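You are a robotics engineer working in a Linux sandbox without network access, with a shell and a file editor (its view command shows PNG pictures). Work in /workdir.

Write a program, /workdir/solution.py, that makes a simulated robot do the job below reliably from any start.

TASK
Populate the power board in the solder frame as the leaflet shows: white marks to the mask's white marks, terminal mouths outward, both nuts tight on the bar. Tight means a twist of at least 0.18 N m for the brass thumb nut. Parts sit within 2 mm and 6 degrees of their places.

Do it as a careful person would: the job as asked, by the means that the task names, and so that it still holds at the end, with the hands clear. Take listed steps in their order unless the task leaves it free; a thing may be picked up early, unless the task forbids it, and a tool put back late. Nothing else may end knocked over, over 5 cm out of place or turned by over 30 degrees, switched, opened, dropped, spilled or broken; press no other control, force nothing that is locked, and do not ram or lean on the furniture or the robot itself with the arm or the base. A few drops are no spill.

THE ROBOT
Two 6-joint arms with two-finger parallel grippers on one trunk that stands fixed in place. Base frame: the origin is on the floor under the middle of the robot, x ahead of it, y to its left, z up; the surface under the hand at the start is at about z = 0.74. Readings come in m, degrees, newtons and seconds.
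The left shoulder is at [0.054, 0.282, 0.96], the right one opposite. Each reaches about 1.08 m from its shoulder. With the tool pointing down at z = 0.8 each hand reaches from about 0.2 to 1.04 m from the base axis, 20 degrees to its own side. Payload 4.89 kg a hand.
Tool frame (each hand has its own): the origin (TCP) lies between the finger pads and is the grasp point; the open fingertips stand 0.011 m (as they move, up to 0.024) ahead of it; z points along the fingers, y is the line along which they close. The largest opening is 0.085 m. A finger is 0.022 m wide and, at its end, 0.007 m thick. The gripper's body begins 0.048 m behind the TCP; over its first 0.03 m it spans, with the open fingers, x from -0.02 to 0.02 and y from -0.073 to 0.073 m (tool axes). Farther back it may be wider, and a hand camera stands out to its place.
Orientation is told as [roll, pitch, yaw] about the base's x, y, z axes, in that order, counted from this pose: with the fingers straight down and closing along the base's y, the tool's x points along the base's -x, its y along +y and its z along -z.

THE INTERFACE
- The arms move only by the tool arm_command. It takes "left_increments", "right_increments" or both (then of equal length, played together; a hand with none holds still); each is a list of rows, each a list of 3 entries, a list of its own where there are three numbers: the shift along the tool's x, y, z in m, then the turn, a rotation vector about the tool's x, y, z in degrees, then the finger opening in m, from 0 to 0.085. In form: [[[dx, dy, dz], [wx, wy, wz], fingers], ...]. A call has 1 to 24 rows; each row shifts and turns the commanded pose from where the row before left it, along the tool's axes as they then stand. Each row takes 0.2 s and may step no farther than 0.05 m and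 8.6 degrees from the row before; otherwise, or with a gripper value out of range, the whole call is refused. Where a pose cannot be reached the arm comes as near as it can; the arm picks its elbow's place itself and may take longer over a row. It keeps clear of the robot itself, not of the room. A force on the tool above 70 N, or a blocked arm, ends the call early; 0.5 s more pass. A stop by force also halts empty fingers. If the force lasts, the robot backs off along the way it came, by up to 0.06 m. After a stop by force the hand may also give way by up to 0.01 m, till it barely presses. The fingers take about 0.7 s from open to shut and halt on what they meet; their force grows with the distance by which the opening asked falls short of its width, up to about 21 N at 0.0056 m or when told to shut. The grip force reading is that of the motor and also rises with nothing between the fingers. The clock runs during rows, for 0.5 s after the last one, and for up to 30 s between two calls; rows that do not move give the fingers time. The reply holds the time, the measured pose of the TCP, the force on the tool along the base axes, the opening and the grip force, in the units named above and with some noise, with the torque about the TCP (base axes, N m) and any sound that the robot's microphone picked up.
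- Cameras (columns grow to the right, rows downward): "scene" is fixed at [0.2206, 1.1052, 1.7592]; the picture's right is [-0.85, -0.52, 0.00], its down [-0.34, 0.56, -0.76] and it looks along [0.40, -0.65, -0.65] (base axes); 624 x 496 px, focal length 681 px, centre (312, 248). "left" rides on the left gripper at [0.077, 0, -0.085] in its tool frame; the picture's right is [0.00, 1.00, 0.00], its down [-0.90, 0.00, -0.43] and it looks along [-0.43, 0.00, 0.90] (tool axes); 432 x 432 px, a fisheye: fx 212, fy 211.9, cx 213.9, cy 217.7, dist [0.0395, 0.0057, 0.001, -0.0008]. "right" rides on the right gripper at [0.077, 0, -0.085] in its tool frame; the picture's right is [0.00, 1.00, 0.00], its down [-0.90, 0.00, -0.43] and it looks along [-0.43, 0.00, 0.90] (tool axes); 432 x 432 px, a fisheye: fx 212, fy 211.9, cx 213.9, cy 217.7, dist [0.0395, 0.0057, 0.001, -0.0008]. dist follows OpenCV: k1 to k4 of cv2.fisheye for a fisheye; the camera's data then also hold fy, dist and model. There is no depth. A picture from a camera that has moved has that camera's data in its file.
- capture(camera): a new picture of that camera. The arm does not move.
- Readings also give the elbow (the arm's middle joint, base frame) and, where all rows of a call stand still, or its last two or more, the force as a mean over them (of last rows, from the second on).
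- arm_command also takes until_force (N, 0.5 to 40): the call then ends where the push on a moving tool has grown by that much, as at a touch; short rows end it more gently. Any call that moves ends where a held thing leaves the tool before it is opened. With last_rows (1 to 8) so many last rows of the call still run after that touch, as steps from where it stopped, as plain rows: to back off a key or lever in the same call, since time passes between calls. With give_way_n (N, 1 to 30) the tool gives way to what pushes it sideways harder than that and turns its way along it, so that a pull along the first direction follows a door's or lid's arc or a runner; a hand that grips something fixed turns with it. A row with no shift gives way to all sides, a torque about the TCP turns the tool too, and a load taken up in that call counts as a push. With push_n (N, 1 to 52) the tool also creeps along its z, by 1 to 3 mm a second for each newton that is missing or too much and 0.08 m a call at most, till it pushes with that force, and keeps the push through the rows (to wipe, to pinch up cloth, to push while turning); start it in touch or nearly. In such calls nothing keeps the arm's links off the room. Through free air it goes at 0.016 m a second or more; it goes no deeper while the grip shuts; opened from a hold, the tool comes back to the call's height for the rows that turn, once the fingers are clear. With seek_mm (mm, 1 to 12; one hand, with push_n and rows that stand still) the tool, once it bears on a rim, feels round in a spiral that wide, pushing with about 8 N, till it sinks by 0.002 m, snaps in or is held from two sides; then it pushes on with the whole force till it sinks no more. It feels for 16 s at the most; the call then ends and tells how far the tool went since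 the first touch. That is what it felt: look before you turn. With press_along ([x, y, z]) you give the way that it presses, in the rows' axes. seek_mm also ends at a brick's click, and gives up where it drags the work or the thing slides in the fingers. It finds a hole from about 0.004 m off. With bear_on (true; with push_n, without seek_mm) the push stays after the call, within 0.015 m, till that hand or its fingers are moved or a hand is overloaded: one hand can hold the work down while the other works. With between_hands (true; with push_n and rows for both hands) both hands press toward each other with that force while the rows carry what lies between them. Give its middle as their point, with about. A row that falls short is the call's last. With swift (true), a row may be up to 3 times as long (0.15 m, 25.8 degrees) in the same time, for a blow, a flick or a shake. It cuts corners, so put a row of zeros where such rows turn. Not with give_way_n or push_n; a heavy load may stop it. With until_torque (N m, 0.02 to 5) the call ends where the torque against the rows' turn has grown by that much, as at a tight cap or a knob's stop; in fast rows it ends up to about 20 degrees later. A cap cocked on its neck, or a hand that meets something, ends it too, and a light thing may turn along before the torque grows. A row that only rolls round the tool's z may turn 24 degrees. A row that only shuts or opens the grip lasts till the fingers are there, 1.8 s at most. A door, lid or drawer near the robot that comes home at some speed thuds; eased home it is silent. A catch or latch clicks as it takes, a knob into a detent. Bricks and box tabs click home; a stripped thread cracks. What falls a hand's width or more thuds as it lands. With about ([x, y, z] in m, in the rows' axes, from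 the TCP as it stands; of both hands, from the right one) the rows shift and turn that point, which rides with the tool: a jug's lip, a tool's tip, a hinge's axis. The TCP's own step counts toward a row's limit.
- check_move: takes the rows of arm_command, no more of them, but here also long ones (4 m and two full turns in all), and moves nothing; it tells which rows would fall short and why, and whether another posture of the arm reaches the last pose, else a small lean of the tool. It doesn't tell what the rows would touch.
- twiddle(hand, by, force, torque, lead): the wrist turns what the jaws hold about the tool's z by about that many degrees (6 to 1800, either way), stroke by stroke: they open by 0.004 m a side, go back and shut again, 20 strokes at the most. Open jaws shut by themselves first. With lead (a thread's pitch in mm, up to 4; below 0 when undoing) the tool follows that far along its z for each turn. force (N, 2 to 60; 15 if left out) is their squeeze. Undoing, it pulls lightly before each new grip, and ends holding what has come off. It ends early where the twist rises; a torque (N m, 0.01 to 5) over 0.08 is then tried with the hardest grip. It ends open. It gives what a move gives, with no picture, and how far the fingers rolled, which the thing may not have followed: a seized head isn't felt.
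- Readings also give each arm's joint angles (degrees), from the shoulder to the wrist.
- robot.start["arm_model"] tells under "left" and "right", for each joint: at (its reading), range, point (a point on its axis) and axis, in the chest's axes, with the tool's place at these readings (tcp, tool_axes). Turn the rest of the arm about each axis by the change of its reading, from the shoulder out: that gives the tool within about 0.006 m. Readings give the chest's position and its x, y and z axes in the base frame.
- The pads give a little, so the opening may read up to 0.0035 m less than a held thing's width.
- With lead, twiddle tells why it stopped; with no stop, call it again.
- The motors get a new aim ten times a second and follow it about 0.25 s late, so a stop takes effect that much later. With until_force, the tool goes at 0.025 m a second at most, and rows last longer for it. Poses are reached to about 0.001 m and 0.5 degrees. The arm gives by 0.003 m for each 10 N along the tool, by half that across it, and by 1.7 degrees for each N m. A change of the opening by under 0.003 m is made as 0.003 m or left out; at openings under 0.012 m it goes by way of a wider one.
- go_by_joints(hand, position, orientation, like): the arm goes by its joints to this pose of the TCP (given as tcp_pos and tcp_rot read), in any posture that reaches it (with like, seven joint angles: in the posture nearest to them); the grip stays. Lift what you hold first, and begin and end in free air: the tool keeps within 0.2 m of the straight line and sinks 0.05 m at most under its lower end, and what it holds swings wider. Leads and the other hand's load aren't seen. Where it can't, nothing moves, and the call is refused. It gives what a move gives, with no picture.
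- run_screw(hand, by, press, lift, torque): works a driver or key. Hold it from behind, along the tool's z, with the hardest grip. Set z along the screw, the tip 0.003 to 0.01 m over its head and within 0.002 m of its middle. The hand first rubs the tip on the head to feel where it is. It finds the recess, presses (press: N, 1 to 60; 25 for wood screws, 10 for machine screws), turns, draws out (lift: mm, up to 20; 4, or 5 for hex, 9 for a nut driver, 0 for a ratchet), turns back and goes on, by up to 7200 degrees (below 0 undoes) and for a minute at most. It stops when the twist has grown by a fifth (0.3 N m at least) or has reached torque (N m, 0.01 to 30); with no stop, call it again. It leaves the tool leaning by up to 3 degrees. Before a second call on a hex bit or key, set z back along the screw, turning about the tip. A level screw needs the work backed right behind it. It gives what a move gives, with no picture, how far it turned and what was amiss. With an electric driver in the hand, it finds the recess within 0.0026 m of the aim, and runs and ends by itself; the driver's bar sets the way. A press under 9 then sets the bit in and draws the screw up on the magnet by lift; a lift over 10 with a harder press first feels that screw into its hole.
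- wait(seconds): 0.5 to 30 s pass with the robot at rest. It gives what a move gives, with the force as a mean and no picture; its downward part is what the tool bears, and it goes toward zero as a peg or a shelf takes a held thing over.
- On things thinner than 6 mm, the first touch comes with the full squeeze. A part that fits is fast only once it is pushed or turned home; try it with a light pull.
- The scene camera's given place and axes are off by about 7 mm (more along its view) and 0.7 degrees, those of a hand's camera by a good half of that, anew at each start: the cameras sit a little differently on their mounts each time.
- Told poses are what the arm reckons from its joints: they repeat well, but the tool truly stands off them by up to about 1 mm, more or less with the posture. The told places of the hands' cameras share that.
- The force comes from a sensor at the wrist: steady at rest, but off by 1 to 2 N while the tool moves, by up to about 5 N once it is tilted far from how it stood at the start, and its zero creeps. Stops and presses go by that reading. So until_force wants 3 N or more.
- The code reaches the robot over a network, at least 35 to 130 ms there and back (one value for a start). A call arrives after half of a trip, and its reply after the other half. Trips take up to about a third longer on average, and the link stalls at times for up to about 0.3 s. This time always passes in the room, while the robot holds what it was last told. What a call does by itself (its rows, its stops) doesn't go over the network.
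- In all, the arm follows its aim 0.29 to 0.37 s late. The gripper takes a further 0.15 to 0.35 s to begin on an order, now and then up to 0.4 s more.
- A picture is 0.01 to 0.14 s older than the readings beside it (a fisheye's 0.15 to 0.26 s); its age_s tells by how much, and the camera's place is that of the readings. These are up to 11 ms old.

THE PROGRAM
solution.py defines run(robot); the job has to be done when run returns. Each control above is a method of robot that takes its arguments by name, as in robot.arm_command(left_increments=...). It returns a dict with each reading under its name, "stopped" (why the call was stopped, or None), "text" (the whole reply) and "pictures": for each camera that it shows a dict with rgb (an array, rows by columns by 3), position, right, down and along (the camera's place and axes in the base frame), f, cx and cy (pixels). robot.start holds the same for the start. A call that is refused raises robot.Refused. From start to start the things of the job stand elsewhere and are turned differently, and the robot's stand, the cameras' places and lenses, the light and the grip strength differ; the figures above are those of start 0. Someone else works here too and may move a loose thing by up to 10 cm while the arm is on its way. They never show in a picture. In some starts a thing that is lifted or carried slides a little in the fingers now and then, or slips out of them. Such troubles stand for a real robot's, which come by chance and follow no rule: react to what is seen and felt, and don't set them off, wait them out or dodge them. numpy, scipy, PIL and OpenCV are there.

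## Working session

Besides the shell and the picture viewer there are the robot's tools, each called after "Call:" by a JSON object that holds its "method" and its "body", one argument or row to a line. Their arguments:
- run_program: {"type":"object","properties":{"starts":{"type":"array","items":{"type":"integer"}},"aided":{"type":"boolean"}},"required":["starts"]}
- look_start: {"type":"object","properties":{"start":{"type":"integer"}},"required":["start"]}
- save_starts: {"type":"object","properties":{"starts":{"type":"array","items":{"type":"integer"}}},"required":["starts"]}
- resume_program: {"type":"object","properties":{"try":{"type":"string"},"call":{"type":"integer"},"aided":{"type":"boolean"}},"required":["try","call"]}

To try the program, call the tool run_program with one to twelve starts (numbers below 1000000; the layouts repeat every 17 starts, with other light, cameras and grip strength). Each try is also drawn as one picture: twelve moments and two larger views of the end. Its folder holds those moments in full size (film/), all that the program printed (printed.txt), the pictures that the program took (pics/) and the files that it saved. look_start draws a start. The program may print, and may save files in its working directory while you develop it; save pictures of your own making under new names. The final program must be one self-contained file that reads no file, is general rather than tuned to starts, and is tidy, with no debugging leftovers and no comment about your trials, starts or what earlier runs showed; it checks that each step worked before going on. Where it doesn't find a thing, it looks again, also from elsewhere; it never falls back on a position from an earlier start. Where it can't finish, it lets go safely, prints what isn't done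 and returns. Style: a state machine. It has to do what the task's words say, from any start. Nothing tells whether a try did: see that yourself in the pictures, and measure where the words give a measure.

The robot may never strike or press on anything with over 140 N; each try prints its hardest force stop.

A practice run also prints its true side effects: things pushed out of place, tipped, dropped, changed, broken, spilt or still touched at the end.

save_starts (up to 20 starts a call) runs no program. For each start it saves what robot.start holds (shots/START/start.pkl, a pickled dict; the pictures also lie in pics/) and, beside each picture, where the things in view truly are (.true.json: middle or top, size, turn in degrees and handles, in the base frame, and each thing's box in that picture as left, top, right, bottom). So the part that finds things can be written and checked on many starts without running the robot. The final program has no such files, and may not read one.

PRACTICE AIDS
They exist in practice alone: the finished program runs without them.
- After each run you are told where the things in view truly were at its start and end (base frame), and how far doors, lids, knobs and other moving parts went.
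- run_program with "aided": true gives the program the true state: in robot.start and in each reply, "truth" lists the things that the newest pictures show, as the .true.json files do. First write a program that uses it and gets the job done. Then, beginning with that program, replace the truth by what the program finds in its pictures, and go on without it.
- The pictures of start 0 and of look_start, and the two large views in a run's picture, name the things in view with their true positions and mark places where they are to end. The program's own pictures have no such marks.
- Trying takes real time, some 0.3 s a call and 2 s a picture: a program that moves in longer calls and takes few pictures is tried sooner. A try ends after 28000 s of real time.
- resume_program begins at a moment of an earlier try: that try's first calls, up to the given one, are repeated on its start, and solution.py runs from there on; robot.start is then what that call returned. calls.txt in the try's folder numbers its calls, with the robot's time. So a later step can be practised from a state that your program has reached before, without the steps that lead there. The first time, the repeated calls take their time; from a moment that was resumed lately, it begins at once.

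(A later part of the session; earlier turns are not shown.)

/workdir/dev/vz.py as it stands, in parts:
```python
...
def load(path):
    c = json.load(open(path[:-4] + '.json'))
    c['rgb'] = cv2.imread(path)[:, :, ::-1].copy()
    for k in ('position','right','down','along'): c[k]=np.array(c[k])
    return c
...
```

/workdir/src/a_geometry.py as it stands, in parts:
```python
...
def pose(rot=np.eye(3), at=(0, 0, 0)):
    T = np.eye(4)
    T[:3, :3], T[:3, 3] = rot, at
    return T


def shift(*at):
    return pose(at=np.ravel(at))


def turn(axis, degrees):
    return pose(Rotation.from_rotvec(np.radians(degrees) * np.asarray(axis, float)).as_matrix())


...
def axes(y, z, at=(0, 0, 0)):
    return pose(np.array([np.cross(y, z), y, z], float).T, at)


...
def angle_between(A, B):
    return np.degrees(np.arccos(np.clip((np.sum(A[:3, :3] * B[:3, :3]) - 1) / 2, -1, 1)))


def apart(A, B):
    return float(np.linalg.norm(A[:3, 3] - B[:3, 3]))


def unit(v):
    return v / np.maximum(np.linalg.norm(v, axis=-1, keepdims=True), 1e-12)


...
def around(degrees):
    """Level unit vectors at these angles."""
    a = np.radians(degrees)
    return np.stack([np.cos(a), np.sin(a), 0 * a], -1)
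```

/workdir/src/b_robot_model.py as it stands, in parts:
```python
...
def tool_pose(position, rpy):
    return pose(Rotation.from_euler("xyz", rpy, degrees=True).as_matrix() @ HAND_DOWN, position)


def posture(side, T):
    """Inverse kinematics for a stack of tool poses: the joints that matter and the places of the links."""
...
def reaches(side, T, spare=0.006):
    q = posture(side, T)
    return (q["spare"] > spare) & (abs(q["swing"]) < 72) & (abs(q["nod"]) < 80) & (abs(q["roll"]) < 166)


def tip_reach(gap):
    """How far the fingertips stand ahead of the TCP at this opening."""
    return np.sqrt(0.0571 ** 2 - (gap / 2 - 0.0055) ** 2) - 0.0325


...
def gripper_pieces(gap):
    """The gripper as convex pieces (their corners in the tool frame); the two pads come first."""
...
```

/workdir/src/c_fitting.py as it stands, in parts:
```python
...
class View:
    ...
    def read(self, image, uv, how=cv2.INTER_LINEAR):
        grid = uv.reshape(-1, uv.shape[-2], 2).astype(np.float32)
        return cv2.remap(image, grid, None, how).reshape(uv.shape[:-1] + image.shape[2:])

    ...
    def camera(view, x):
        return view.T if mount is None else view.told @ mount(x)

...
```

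View /workdir/v/a.png

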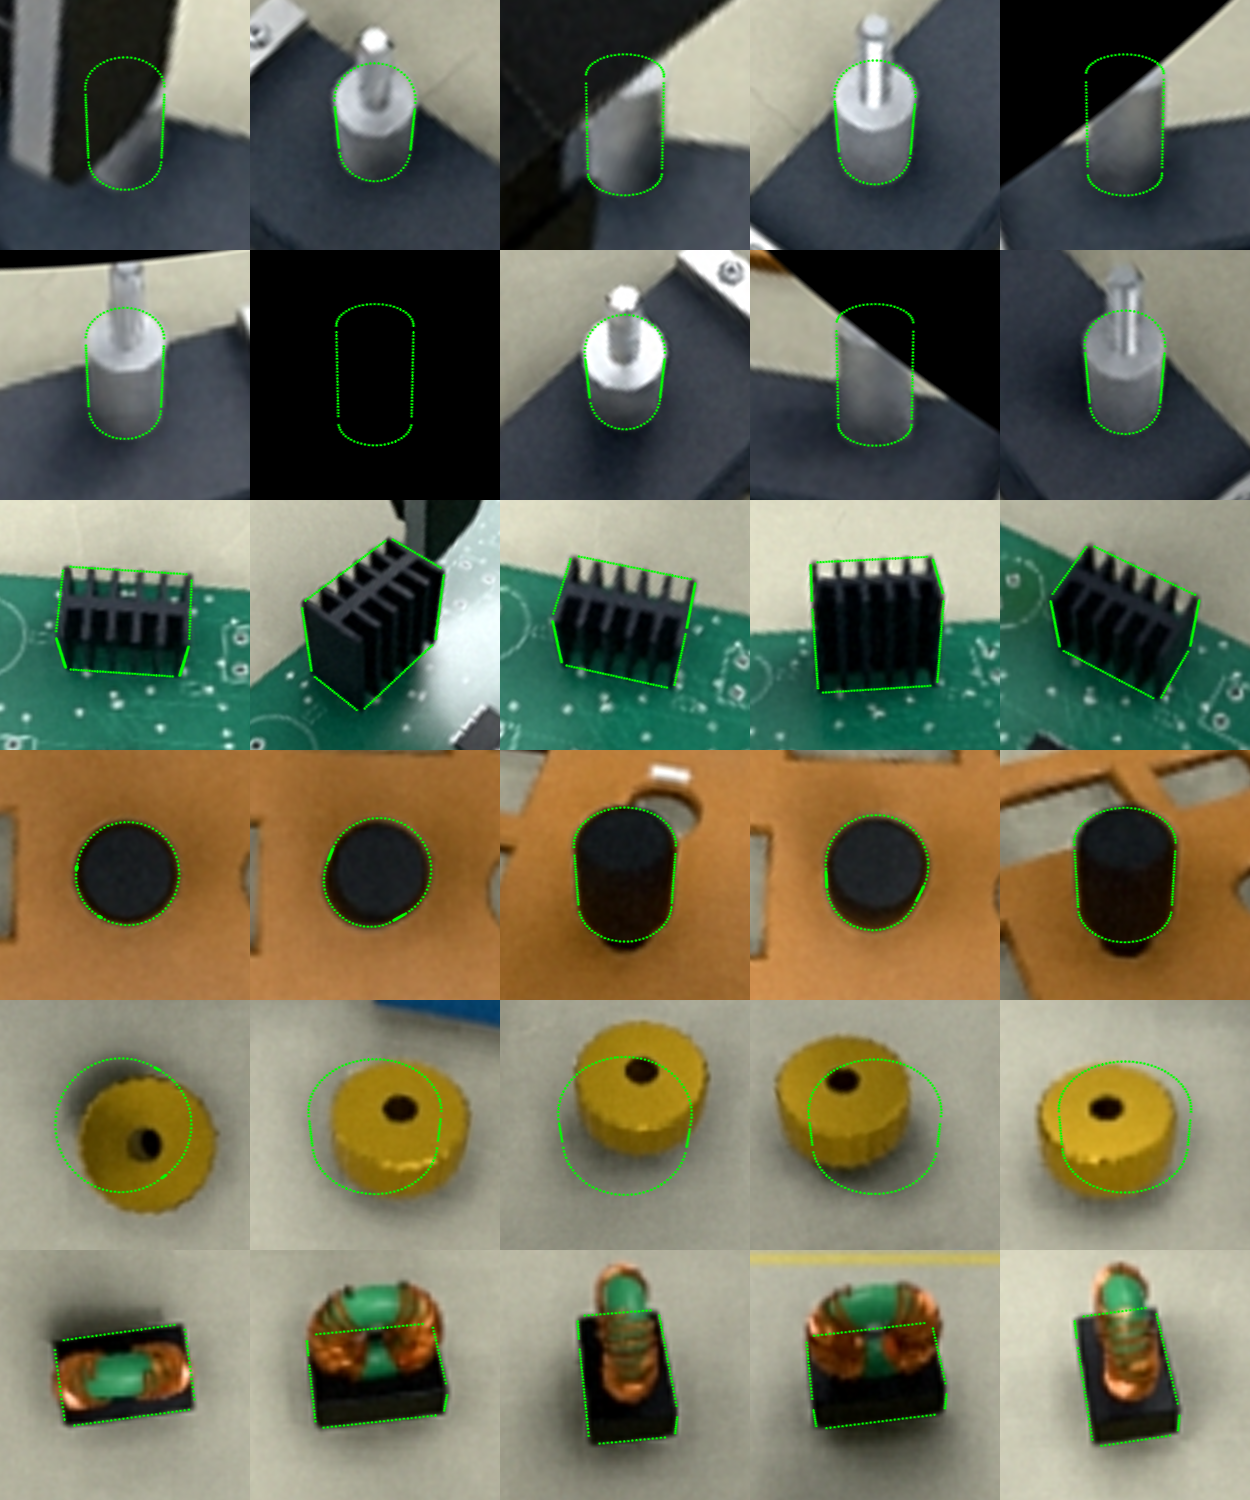

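View /workdir/v/b.png

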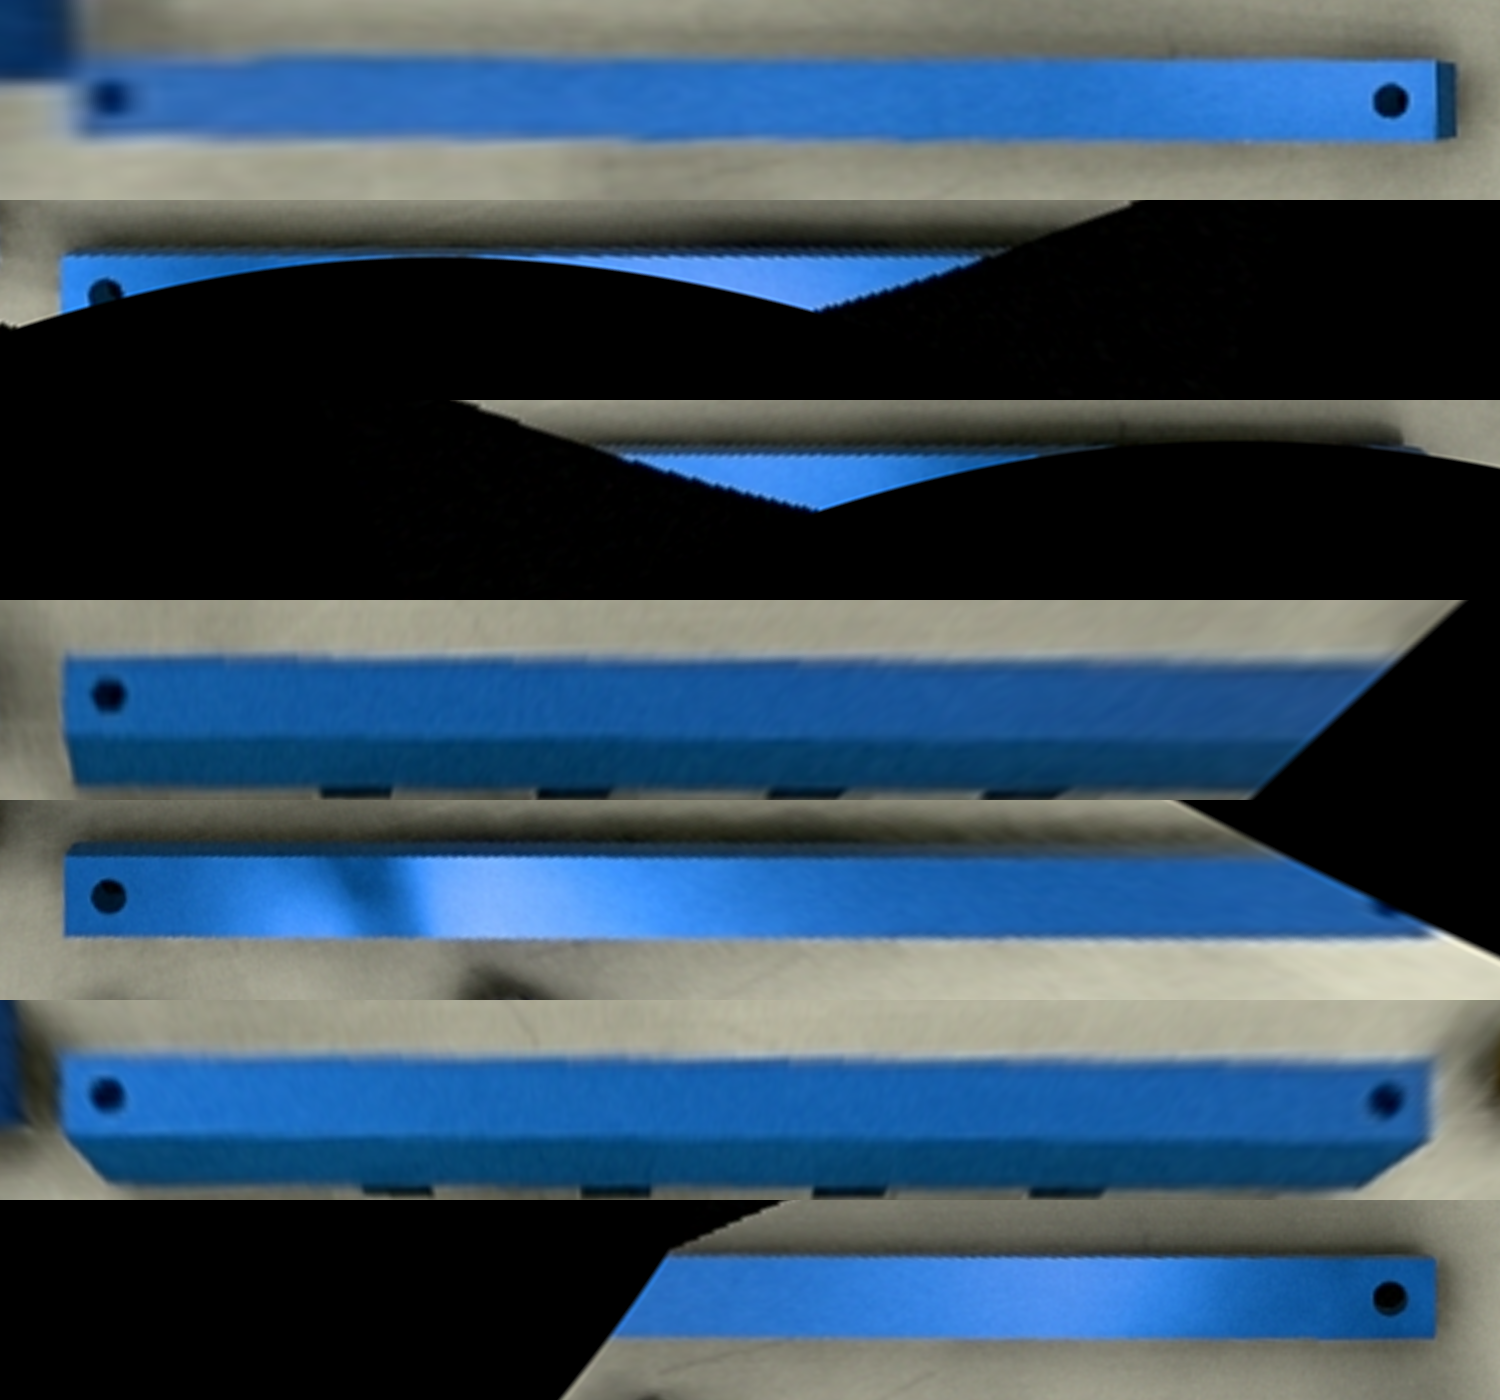

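```bash
cd /workdir
cat > src/f_arm.py <<'EOF'

# ---------------------------------------------------------------- moving an arm

TABLE = 0.74
SAFE = TABLE + 0.072
ROW_STEP, ROW_TURN, ROWS = 0.046, 8.2, 24


def between(A, B, share):
    spin = cv2.Rodrigues(A[:3, :3].T @ B[:3, :3])[0].ravel()
    return pose(A[:3, :3] @ cv2.Rodrigues(spin * share)[0], A[:3, 3] + share * (B[:3, 3] - A[:3, 3]))


def raised(T, height):
    return shift(0, 0, height) @ T


def heading_of(side, T):
    across = posture(side, T)["across"] * [1, 1 if side == "left" else -1, 1]
    return np.degrees(np.arctan2(-across[0], across[1]))


def wrist_rotation(side, heading, nod, swing, roll):
    """The tool's rotation for these joint values (the inverse of posture)."""
    across = around(heading + 90.0)
    nod, swing, roll = np.radians([nod, swing, roll])
    link = around(float(heading)) * np.cos(nod) + Z * np.sin(nod)
    z = np.cross(across, link) * np.cos(swing) + across * np.sin(swing)
    x = -link * np.cos(roll) + np.cross(z, link) * np.sin(roll)
    mirror = np.array([1, 1 if side == "left" else -1, 1])
    return axes(np.cross(z * mirror, x * mirror), z * mirror)[:3, :3]


def within_reach(side, T, spare=0.004):
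    """The pose (or stack of poses), drawn in toward the shoulder as far as the arm needs."""
    T = T.copy()
    hip = HIP * [1, 1 if side == "left" else -1, 1]
    for _ in range(3):
        q = posture(side, T)
        T[..., :3, 3] -= unit((q["centre"] - hip) * [1, 1, 0]) * np.maximum(spare - q["spare"], 0)[..., None]
    return T


class Arm:
    """One arm with its gripper and camera. Moves are sent as steps from the measured pose."""

    def __init__(self, robot, side):
        self.robot, self.side = robot, side
        self.mount = np.eye(4)
        self.opening = WIDEST
        self.load = np.zeros((0, 3))
        self.note(robot.start)

    def note(self, reply):
        key = self.side + "_"
        self.T = tool_pose(reply[key + "tcp_pos"], reply[key + "tcp_rot"])
        self.force = np.array(reply[key + "contact_force"])
        self.torque = np.array(reply[key + "wrist_torque"])
        self.gap = reply[key + "finger_gap"]
        self.stopped, self.text = reply["stopped"], reply["text"]

    def send(self, poses, still=0, **options):
        """Go through these poses; False if the robot ended the move early."""
        rows, last = [], self.T
        for T in poses:
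            step = inv(last) @ T
            rows.append([step[:3, 3].tolist(), np.degrees(cv2.Rodrigues(step[:3, :3])[0].ravel()).tolist(),
                         float(self.opening)])
            last = T
        rows += [[[0.0] * 3, [0.0] * 3, float(self.opening)]] * still
        for first in range(0, len(rows), ROWS):
            self.note(self.robot.arm_command(**{self.side + "_increments": rows[first:first + ROWS]}, **options))
            if self.stopped:
                return False
        return True

    def follow(self, corners, step=ROW_STEP, swing=ROW_TURN, **options):
        poses, last = [], self.T
        for T in corners:
            n = int(max(apart(last, T) / step, angle_between(last, T) / swing)) + 1
            poses += [between(last, T, (k + 1) / n) for k in range(n)]
            last = T
        return self.send(poses, **options)

    def line(self, T, **options):
        return self.follow([T], **options)

    def settle(self, T, tolerance=0.25 * MM):
        """Go straight to a pose, then take out what the arm is left short of it."""
        for _ in range(4):
            if apart(self.T, T) < tolerance and angle_between(self.T, T) < 600 * tolerance:
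                break
            if not self.line(T, step=0.02, still=1):
                return False
        return True

    def fingers(self, opening):
        self.opening = float(np.clip(opening, 0, WIDEST))
        self.send([], still=2)

    def corners(self):
        return np.vstack(gripper_pieces(self.opening if not len(self.load) else self.gap) + [self.load])

    def route(self, goal, floor=SAFE):
        """Poses from here to the goal: up, across above the floor within the wrist's range, and down."""
        corners = self.corners()

        def clear(T):
            return within_reach(self.side, raised(T, max(floor - put(T, corners)[:, 2].min(), 0)))

        start, end = clear(self.T), clear(goal)
        joints = [np.array([heading_of(self.side, T)] + [posture(self.side, T)[k] for k in ("nod", "swing", "roll")])
                  for T in (start, end)]
        swing = joints[1] - joints[0]
        n = int(max(apart(start, end) / (0.9 * ROW_STEP), 1.1 * angle_between(start, end) / ROW_TURN,
                    1.1 * np.linalg.norm([*swing[1:3], swing[3] + swing[0]]) / ROW_TURN)) + 1
        across = [clear(pose(wrist_rotation(self.side, *(joints[0] + s * swing)), between(start, end, s)[:3, 3]))
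                  for s in np.arange(1, n) / n]
        way = [start] * (apart(start, self.T) > MM) + across + [end] * (apart(end, goal) > MM) + [goal]
        return way

    def travel(self, goal, floor=SAFE, **options):
        return self.follow(self.route(goal, floor), **options)

EOF
cat > dev/exp1.py <<'EOF'
exec(open('/workdir/dev/base.py').read())
heL,heR,Tb,Tm=pickle.load(open('/workdir/dev/cal0.pkl','rb')); TT=pickle.load(open('/workdir/dev/TT0.pkl','rb'))
def err(a,T): e=inv(T)@a.T; return '%s %s'%((a.T[:3,3]-T[:3,3])*1000,np.degrees(cv2.Rodrigues(e[:3,:3])[0].ravel()).round(2))
def st(a,tag=''): print(tag,a.side,(a.T[:3,3]*1000).round(1),'f',a.force,'t',a.torque,'gap %.1f'%(a.gap*1000),(a.stopped or '')[:150],[l for l in a.text.split('\n') if 'sound' in l or 'hear' in l])
PICS=[]
def snap(a,tag):
    c=a.robot.capture(camera=a.side)['pictures'][a.side]; c['tag']=tag; c['T']=a.T; c['gap']=a.gap; c['side']=a.side; PICS.append(c); pickle.dump(PICS,open('pics.pkl','wb')); return c
def grasp(tip,y,tilt,gap,down=-Z):
    T=axes(np.array(y,float),np.array(down,float),tip)@turn(Y,tilt); return T@shift(0,0,-tip_reach(gap))
def run(robot):
    L,R=Arm(robot,'left'),Arm(robot,'right')
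    for T in (tool_pose([.7,.3,.9],[0,0,0]),tool_pose([.93,.3,.82],[0,0,120]),tool_pose([.9,.15,.82],[10,-20,-60])):
        L.travel(T); print(err(L,T),posture('left',T)['spare'])
        for k in range(4): L.line(T,still=1); print('   ',err(L,T))
    for k in range(4): T=shift(0.0003,0,0)@T; L.line(T); print('small',err(L,T))
    for k in range(3): T=shift(0,0,-0.005)@T; L.line(T,step=0.002); print('down',err(L,T))
    # handover of the big cap, right -> left
    P=TT['big']; zc=P[:3,2]; y=unit(np.cross(zc,Z)); dn=np.cross(zc,y); dn*=-np.sign(dn[2])
    y=-y if np.cross(y,dn)@zc>0 else y
    G=grasp(P[:3,3]+zc*(-0.0175+0.015-0.011)+dn*0.007,y,0,0.025,dn)
    R.opening=0.036; R.travel(raised(G,0.03)); R.settle(raised(G,0.03)); R.line(G,until_force=4); st(R,'down'); R.settle(G)
    R.fingers(0); st(R,'shut'); print(R.text); inA=inv(R.T)@P; R.line(raised(R.T,0.06)); st(R,'up'); snap(R,'inA')
    s=np.sqrt(.5); H=np.array([0.68,0,0.92])
    A=axes(np.cross([0,s,-s],[0,-s,-s]),np.array([0,s,-s]),H); R.travel(A); R.settle(A); P=R.T@inA; print(P)
    for yb in (X,np.array([0,s,-s])):
        B=grasp(P[:3,3]+P[:3,2]*(0.0175-0.017),unit(np.cross(P[:3,2],np.cross(yb,P[:3,2]))),0,0.025,-P[:3,2])
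        if not reaches('left',B): B=B@turn(Z,180)
        print(posture('left',B)['roll'])
        L.opening=0.036; pre=B@shift(0,0,-0.04)
        if yb is X: L.travel(B@shift(0,0,-0.1))
        else: L.line(L.T@shift(0,0,-0.06)); L.travel(B@shift(0,0,-0.08))
        L.settle(pre); st(L,'pre'); snap(L,'pre'); snap(R,'preA')
        L.line(B,until_force=4); st(L,'in'); print(err(L,B)); L.settle(B); print(err(L,B)); st(L); snap(L,'in'); snap(R,'inA'); robot.capture(camera='scene')
    L.fingers(0); st(L,'shut'); R.fingers(0.036); st(R,'open'); R.line(R.T@shift(0,0,-0.06)); st(R,'back'); L.send([],still=2); st(L); snap(L,'inB'); snap(R,'seeB')
    R.travel(tool_pose([.55,-.4,1.0],[0,0,0]))
    L.travel(tool_pose([.75,.39,.85],[0,0,0])); snap(L,'inB2')
EOF
echo "exec(open('/workdir/dev/exp1.py').read())" > solution.py; python3 -c "
exec(open('dev/base.py').read())
for side in SIDES:
  for rpy in ([0,0,0],[20,-30,100],[-40,10,-120]):
    T=tool_pose([.7,.1,.9],rpy); q=posture(side,T); print(angle_between(T,pose(wrist_rotation(side,heading_of(side,T),q['nod'],q['swing'],q['roll']))),q['roll'],q['swing'],q['nod'])
print(posture('left',tool_pose([0.56, 0.2649, 1.0374],[0,0,0])),posture('right',tool_pose([0.6526, -0.22, 1.0172],[0,0,-.1]))['roll'])
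"
```

```text
0.0 15.771503541486894 0.0 0.0
2.4148365394514667e-06 129.77354613068314 13.461367037310149 -33.19766450792276
0.0 -91.01601943610521 13.767447293593447 -39.038582646618785
1.2074182697257333e-06 29.74188951619902 0.0 0.0
1.2074182697257333e-06 -89.63458776011744 -31.662636431452643 -17.03784547897077
0.0 128.8229402687828 -35.198144961171415 -22.601321214201924
{'spare': np.float64(0.2666272549845996), 'swing': np.float64(0.0), 'nod': np.float64(0.0), 'roll': np.float64(2.402957752772977), 'centre': array([0.56 , 0.265, 1.279]), 'wrist': array([0.46 , 0.269, 1.279]), 'elbow': array([0.088, 0.419, 1.384]), 'across': array([0.042, 0.999, 0.   ])} 6.377833377867694
```

Call:
{"method": "run_program", "body": {
  "starts": [0]
}}

```text
start 0: the program ran to its end; ended at 98 s after 81 calls; force stops 0; side effects: pb large capacitor is still touched; picture: runs/005_start0/film.png
truly, at the start (base frame, m): solder frame middle [0.895, 0.1, 0.769], turned -90.0 degrees; blue transformer middle [0.774, 0.28, 0.756], turned 3.0 degrees; large black capacitor middle [1.028, 0.22, 0.753], turned -20.0 degrees; large black capacitor middle [0.854, -0.14, 0.755], turned 88.0 degrees; upright copper choke middle [0.686, -0.014, 0.757], turned 98.0 degrees; red film capacitor middle [0.688, -0.09, 0.746], turned 99.0 degrees; red film capacitor middle [0.689, 0.496, 0.746], turned -1.0 degrees; purple capacitor middle [1.006, 0.13, 0.749], turned -106.0 degrees; purple capacitor middle [0.713, 0.142, 0.749], turned 148.0 degrees; black relay middle [0.78, 0.521, 0.753], turned 84.0 degrees; black relay middle [0.673, -0.204, 0.753], turned -149.0 degrees; grey terminal block middle [0.693, 0.169, 0.747], turned 85.0 degrees; grey terminal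 block middle [0.716, -0.344, 0.747], turned 84.0 degrees; bare power board middle [0.962, 0.515, 0.757], turned -155.0 degrees; brown placement mask middle [0.94, -0.222, 0.757], turned -91.0 degrees; blue hold-down bar middle [0.752, 0.111, 0.747], turned -91.0 degrees
truly, at the end (base frame, m): solder frame middle [0.895, 0.1, 0.769], turned -90.0 degrees; blue transformer middle [0.774, 0.28, 0.756], turned 3.0 degrees; large black capacitor middle [1.028, 0.22, 0.753], turned -20.0 degrees; large black capacitor middle [0.75, 0.39, 0.822], turned 170.0 degrees; upright copper choke middle [0.686, -0.014, 0.757], turned 98.0 degrees; red film capacitor middle [0.688, -0.09, 0.746], turned 99.0 degrees; red film capacitor middle [0.689, 0.496, 0.746], turned -1.0 degrees; purple capacitor middle [1.006, 0.13, 0.749], turned -106.0 degrees; purple capacitor middle [0.713, 0.142, 0.749], turned 148.0 degrees; black relay middle [0.78, 0.521, 0.753], turned 84.0 degrees; black relay middle [0.673, -0.204, 0.753], turned -149.0 degrees; grey terminal block middle [0.693, 0.169, 0.747], turned 85.0 degrees; grey terminal block middle [0.716, -0.344, 0.747], turned 84.0 degrees; bare power board middle [0.962, 0.515, 0.757], turned -155.0 degrees; brown placement mask middle [0.94, -0.222, 0.757], turned -91.0 degrees; blue hold-down bar middle [0.752, 0.111, 0.747], turned -91.0 degrees
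  0.02  0.48]
small [ 0.2  0.  -0.3] [ 0.06  0.06 -0.37]
small [-0.2 -0.1 -0.3] [-0.2  -0.05  0.28]
small [ 0.3  0.4 -0.2] [ 0.23 -0.02  0.09]
down [ 0.  -0.7  0.4] [ 0.06  0.06 -0.37]
down [-0.6  0.1  0.4] [-0.2  -0.05  0.28]
down [ 0.1  0.2 -0.4] [ 0.06  0.06 -0.37]
down right [ 841.  -139.7  769.7] f [0.3 0.1 1.2] t [-0.01  0.06  0.  ] gap 36.0  []
shut right [ 841.  -139.8  770.8] f [0.5 0.  0.5] t [0.01 0.11 0.  ] gap 24.8  []
clock: 47.3
left_tcp_pos: [0.9014, 0.1501, 0.8044]
left_tcp_rot: [9.8, -20.0, -59.6]
left_contact_force: [0.9, -2.4, -0.7]
left_mean force: [1.01, -2.42, -0.92]
left_wrist_torque: [0.31, 0.14, 0.09]
left_finger_gap: 0.0852
left_grip_force: 0.2
left_joint angles: [6.4, 56.4, 0.0, 64.5, 140.9, 80.3, -49.8]
left_elbow: [0.4109, 0.374, 1.195]
right_tcp_pos: [0.841, -0.1398, 0.7708]
right_tcp_rot: [-0.1, -7.5, -0.6]
right_contact_force: [0.5, 0.0, 0.5]
right_mean force: [0.54, -0.21, 0.44]
right_wrist_torque: [0.01, 0.11, 0.0]
right_finger_gap: 0.0248
right_grip_force: 20.9
right_joint angles: [10.9, 56.0, 0.0, 64.6, 128.0, 91.6, 11.4]
right_elbow: [0.4051, -0.3461, 1.198]
right joints allow a turn about the tool's z of: [160.0, -180.0]
chest position: [-0.0002, -0.0001, 0.96]
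chest axes: [[1.0, 0.0, 0.0], [0.0, 1.0, 0.0], [0.0, 0.0, 1.0]]
up right [ 840.3 -140.2  830. ] f [ 0.7  0.1 -0.6] t [-0.04  0.1  -0.02] gap 24.8  []
[[-0.952  0.306 -0.001  0.68 ]
 [-0.217 -0.675  0.705  0.022]
 [ 0.215  0.672  0.709  0.916]
 [ 0.     0.     0.     1.   ]]
-80.30215758057054
pre left [679.5  67.6 961.5] f [-0.3 -1.8 -2.1] t [0.   0.01 0.03] gap 36.0  []
in left [680.1  39.6 933.9] f [ 0.  -2.1 -2.4] t [-0.01  0.03  0.04] gap 36.0  []
[ 0.318 -0.126  0.339] [ 0.1  -0.03  0.14]
[ 0.418 -0.326  0.439] [ 0.1  -0.03  0.14]
 left [680.2  39.4 934. ] f [-0.3 -2.2 -2.2] t [0.03 0.01 0.04] gap 36.0  []
9.697979226314693
pre left [678.9  67.6 962.3] f [ 0.4 -1.7 -2.5] t [-0.03  0.05 -0.02] gap 36.0  []
in left [680.2  39.8 933.8] f [ 0.  -1.6 -1.8] t [0.   0.03 0.03] gap 36.0  []
[0.418 0.074 0.239] [0.33 0.41 0.07]
[0.518 0.174 0.339] [ 0.03  0.27 -0.49]
 left [680.3  39.9 933.9] f [-0.2 -2.5 -2.4] t [0.05 0.   0.04] gap 36.0  []
shut left [680.4  40.1 933.9] f [ 0.1 -1.6 -2.5] t [0.03 0.01 0.04] gap 24.8  []
open right [679.8   0.2 919.2] f [-2.1 -2.6  3.6] t [-0.09 -0.22 -0.17] gap 36.8  []
back right [680.1 -42.6 961.2] f [-1.5 -2.6  3.4] t [-0.06 -0.17 -0.13] gap 36.8  []
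 left [680.4  39.8 933.9] f [ 0.1 -2.2 -2.6] t [0.01 0.04 0.  ] gap 24.8  []
```

```bash
cd /workdir; ls -la . src dev runs; wc -l src/* dev/*.py
```

```text
.:
total 44
drwxr-xr-x  9 agent agent 4096 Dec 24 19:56 .
drwxr-xr-x 22 root  root  4096 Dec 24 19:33 ..
drwxr-xr-x  2 agent agent 4096 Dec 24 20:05 dev
drwxr-xr-x  2 agent agent 4096 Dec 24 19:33 pics
drwxr-xr-x  6 agent agent 4096 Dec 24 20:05 runs
drwxr-xr-x 18 agent agent 4096 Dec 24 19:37 shots
-rw-r--r--  1 agent agent   42 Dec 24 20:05 solution.py
drwxr-xr-x  2 agent agent 4096 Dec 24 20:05 src
drwxr-xr-x  3 agent agent 4096 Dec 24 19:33 start0
drwxr-xr-x  2 agent agent 4096 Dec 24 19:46 v

dev:
total 54980
drwxr-xr-x 2 agent agent     4096 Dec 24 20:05 .
drwxr-xr-x 9 agent agent     4096 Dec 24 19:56 ..
-rw-r--r-- 1 agent agent     1127 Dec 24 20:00 TT0.pkl
-rw-r--r-- 1 agent agent     2992 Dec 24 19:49 ba.py
-rw-r--r-- 1 agent agent     2018 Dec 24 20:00 base.py
-rw-r--r-- 1 agent agent      761 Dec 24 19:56 cal0.pkl
-rw-r--r-- 1 agent agent     1682 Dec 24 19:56 cal1.py
-rw-r--r-- 1 agent agent     2544 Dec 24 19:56 eng.py
-rw-r--r-- 1 agent agent     2854 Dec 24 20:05 exp1.py
-rw-r--r-- 1 agent agent      176 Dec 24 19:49 he0L.npy
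-rw-r--r-- 1 agent agent      176 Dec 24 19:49 he0R.npy
-rw-r--r-- 1 agent agent     4805 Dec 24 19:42 lib0.py
-rw-r--r-- 1 agent agent     2212 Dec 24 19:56 meas1.py
-rw-r--r-- 1 agent agent      900 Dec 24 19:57 meas2.py
-rw-r--r-- 1 agent agent     2102 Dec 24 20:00 meas3.py
-rw-r--r-- 1 agent agent     3152 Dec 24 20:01 meas4.py
-rw-r--r-- 1 agent agent 33059971 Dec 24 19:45 views0.pkl
-rw-r--r-- 1 agent agent 23158857 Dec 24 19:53 views1.pkl
-rw-r--r-- 1 agent agent     2357 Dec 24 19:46 vz.py

runs:
total 24
drwxr-xr-x 6 agent agent 4096 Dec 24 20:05 .
drwxr-xr-x 9 agent agent 4096 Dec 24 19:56 ..
drwxr-xr-x 4 agent agent 4096 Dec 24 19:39 002_start0
drwxr-xr-x 4 agent agent 4096 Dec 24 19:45 003_start0
drwxr-xr-x 4 agent agent 4096 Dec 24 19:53 004_start0
drwxr-xr-x 4 agent agent 4096 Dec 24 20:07 005_start0

src:
total 32
drwxr-xr-x 2 agent agent 4096 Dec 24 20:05 .
drwxr-xr-x 9 agent agent 4096 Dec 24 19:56 ..
-rw-r--r-- 1 agent agent 1507 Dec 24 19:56 a_geometry.py
-rw-r--r-- 1 agent agent 3879 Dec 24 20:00 b_robot_model.py
-rw-r--r-- 1 agent agent 7982 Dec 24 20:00 c_fitting.py
-rw-r--r-- 1 agent agent 5092 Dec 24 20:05 f_arm.py
   70 src/a_geometry.py
   77 src/b_robot_model.py
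  167 src/c_fitting.py
  124 src/f_arm.py
   56 dev/ba.py
   33 dev/base.py
   30 dev/cal1.py
   43 dev/eng.py
   36 dev/exp1.py
  108 dev/lib0.py
   36 dev/meas1.py
   18 dev/meas2.py
   34 dev/meas3.py
   48 dev/meas4.py
   41 dev/vz.py
  921 total
```

```bash
cd /workdir; cat src/a_geometry.py src/b_robot_model.py
```

```text
import numpy as np
import cv2
from scipy.spatial.transform import Rotation

# ---------------------------------------------------------------- poses (4 x 4 matrices, metres)

MM = 0.001
X, Y, Z = np.eye(3)


def pose(rot=np.eye(3), at=(0, 0, 0)):
    T = np.eye(4)
    T[:3, :3], T[:3, 3] = rot, at
    return T


def shift(*at):
    return pose(at=np.ravel(at))


def turn(axis, degrees):
    return pose(Rotation.from_rotvec(np.radians(degrees) * np.asarray(axis, float)).as_matrix())


def flat(x, y, z, yaw):
    return shift(x, y, z) @ turn(Z, yaw)


def twist(v):
    """The pose given by a shift and a rotation vector."""
    return pose(cv2.Rodrigues(np.asarray(v[3:6], float))[0], v[:3])


def axes(y, z, at=(0, 0, 0)):
    return pose(np.array([np.cross(y, z), y, z], float).T, at)


def inv(T):
    return pose(T[:3, :3].T, -T[:3, :3].T @ T[:3, 3])


def put(T, points):
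    return np.asarray(points, float) @ T[:3, :3].T + T[:3, 3]


def yaw_of(T):
    return np.degrees(np.arctan2(T[1, 0], T[0, 0]))


def angle_between(A, B):
    return np.degrees(np.arccos(np.clip((np.sum(A[:3, :3] * B[:3, :3]) - 1) / 2, -1, 1)))


def apart(A, B):
    return float(np.linalg.norm(A[:3, 3] - B[:3, 3]))


def unit(v):
    return v / np.maximum(np.linalg.norm(v, axis=-1, keepdims=True), 1e-12)


def wrap(degrees):
    return (degrees + 180) % 360 - 180


def around(degrees):
    """Level unit vectors at these angles."""
    a = np.radians(degrees)
    return np.stack([np.cos(a), np.sin(a), 0 * a], -1)


# ---------------------------------------------------------------- the arms and the grippers

SIDES = ("left", "right")
HAND_DOWN = np.diag([-1.0, 1.0, -1.0])
LENS = np.array([0.077, 0.0, -0.085])
LENS_AXES = np.array([[0, 1, 0], [-0.9027, 0, -0.4302], [-0.4302, 0, 0.9027]]).T
HIP = np.array([0.06, 0.42, 0.96])
UPPER_ARM, FOREARM, ARM_OFFSET, WRIST_LINK, TOOL_LENGTH = 0.425, 0.392, 0.134, 0.1, 0.242
WIDEST = 0.085


def tool_pose(position, rpy):
    return pose(Rotation.from_euler("xyz", rpy, degrees=True).as_matrix() @ HAND_DOWN, position)


def posture(side, T):
    """Inverse kinematics for a stack of tool poses: the joints that matter and the places of the links."""
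    mirror = np.array([1, 1 if side == "left" else -1, 1])
    x, z = T[..., :3, 0] * mirror, T[..., :3, 2] * mirror
    centre = T[..., :3, 3] * mirror - TOOL_LENGTH * z - HIP
    radius = np.maximum(np.hypot(centre[..., 0], centre[..., 1]), ARM_OFFSET)
    heading = np.degrees(np.arctan2(centre[..., 1], centre[..., 0]) + np.arcsin(ARM_OFFSET / radius))
    out, across = around(heading), around(heading + 90)
    link = unit(np.cross(z, across))
    wrist = centre - WRIST_LINK * link
    far, high = np.sum(wrist * out, -1), wrist[..., 2]
    stretch = np.hypot(far, high)
    bend = np.arccos(np.clip((stretch ** 2 - UPPER_ARM ** 2 - FOREARM ** 2) / (2 * UPPER_ARM * FOREARM), -1, 1))
    lean = np.arctan2(far, high) - np.arctan2(FOREARM * np.sin(bend), UPPER_ARM + FOREARM * np.cos(bend))
    elbow = UPPER_ARM * (out * np.sin(lean)[..., None] + Z * np.cos(lean)[..., None])
    return dict(spare=np.minimum(UPPER_ARM + FOREARM - stretch, stretch - 0.25),
                swing=np.degrees(np.arcsin(np.clip(np.sum(z * across, -1), -1, 1))),
                nod=np.degrees(np.arctan2(link[..., 2], np.sum(link * out, -1))),
                roll=np.degrees(np.arctan2(np.sum(x * np.cross(z, link), -1), -np.sum(x * link, -1))),
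                centre=(centre + HIP) * mirror, wrist=(wrist + HIP) * mirror,
                elbow=(elbow + HIP) * mirror, across=across * mirror)


def reaches(side, T, spare=0.006):
    q = posture(side, T)
    return (q["spare"] > spare) & (abs(q["swing"]) < 72) & (abs(q["nod"]) < 80) & (abs(q["roll"]) < 166)


def tip_reach(gap):
    """How far the fingertips stand ahead of the TCP at this opening."""
    return np.sqrt(0.0571 ** 2 - (gap / 2 - 0.0055) ** 2) - 0.0325


def block(xs, ys, zs):
    return np.array([[x, y, z] for x in xs for y in ys for z in zs], float)


def drum(radius, z0, z1, sides=32, at=(0, 0)):
    ring = around(np.arange(sides) * 360 / sides) * radius + [*at, 0]
    return np.vstack([ring + z0 * Z, ring + z1 * Z])


def gripper_pieces(gap):
    """The gripper as convex pieces (their corners in the tool frame); the two pads come first."""
    h, tip = gap / 2 / MM, tip_reach(gap) / MM
    knuckle = -68 - 20 * (gap / WIDEST) ** 1.3
    finger = [
        block((-11, 11), (h, h + 7), (tip - 38, tip)),
        np.vstack([block((-8, 8), (h + 6, h + 12.5), [tip - 6]),
                   block((-13.5, 13.5), (h + 1, h + 31), (tip - 47, tip - 56))]),
        np.vstack([block((-18, 18), (h + 1.5, h + 14), (tip - 39, tip - 50)), block((-20, 20), (7, 20), (-72, -84))]),
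        np.vstack([block((-12, 12), (h + 19, h + 31), (tip - 46, tip - 56)),
                   block((-12, 12), (30, 69), (knuckle - 7, knuckle + 6))])]
    pieces = [piece * [1, sign, 1] for piece in finger for sign in (1, -1)]
    pieces += [np.vstack([block((-17, 17), (-22, 22), [-51]), block((-20, 20), (-42, 42), (-82, -100))]),
               drum(39, -290, -97, 12),
               block((-58, -30), (-20, 20), (-140, -88)),
               block((-17, 17), (-17, 17), (-36, -2)) @ LENS_AXES.T + LENS / MM,
               np.vstack([block([36], (-8, 8), (-132, -118)), block([85], (-8, 8), (-108, -94))])]
    return [piece * MM for piece in pieces]
```

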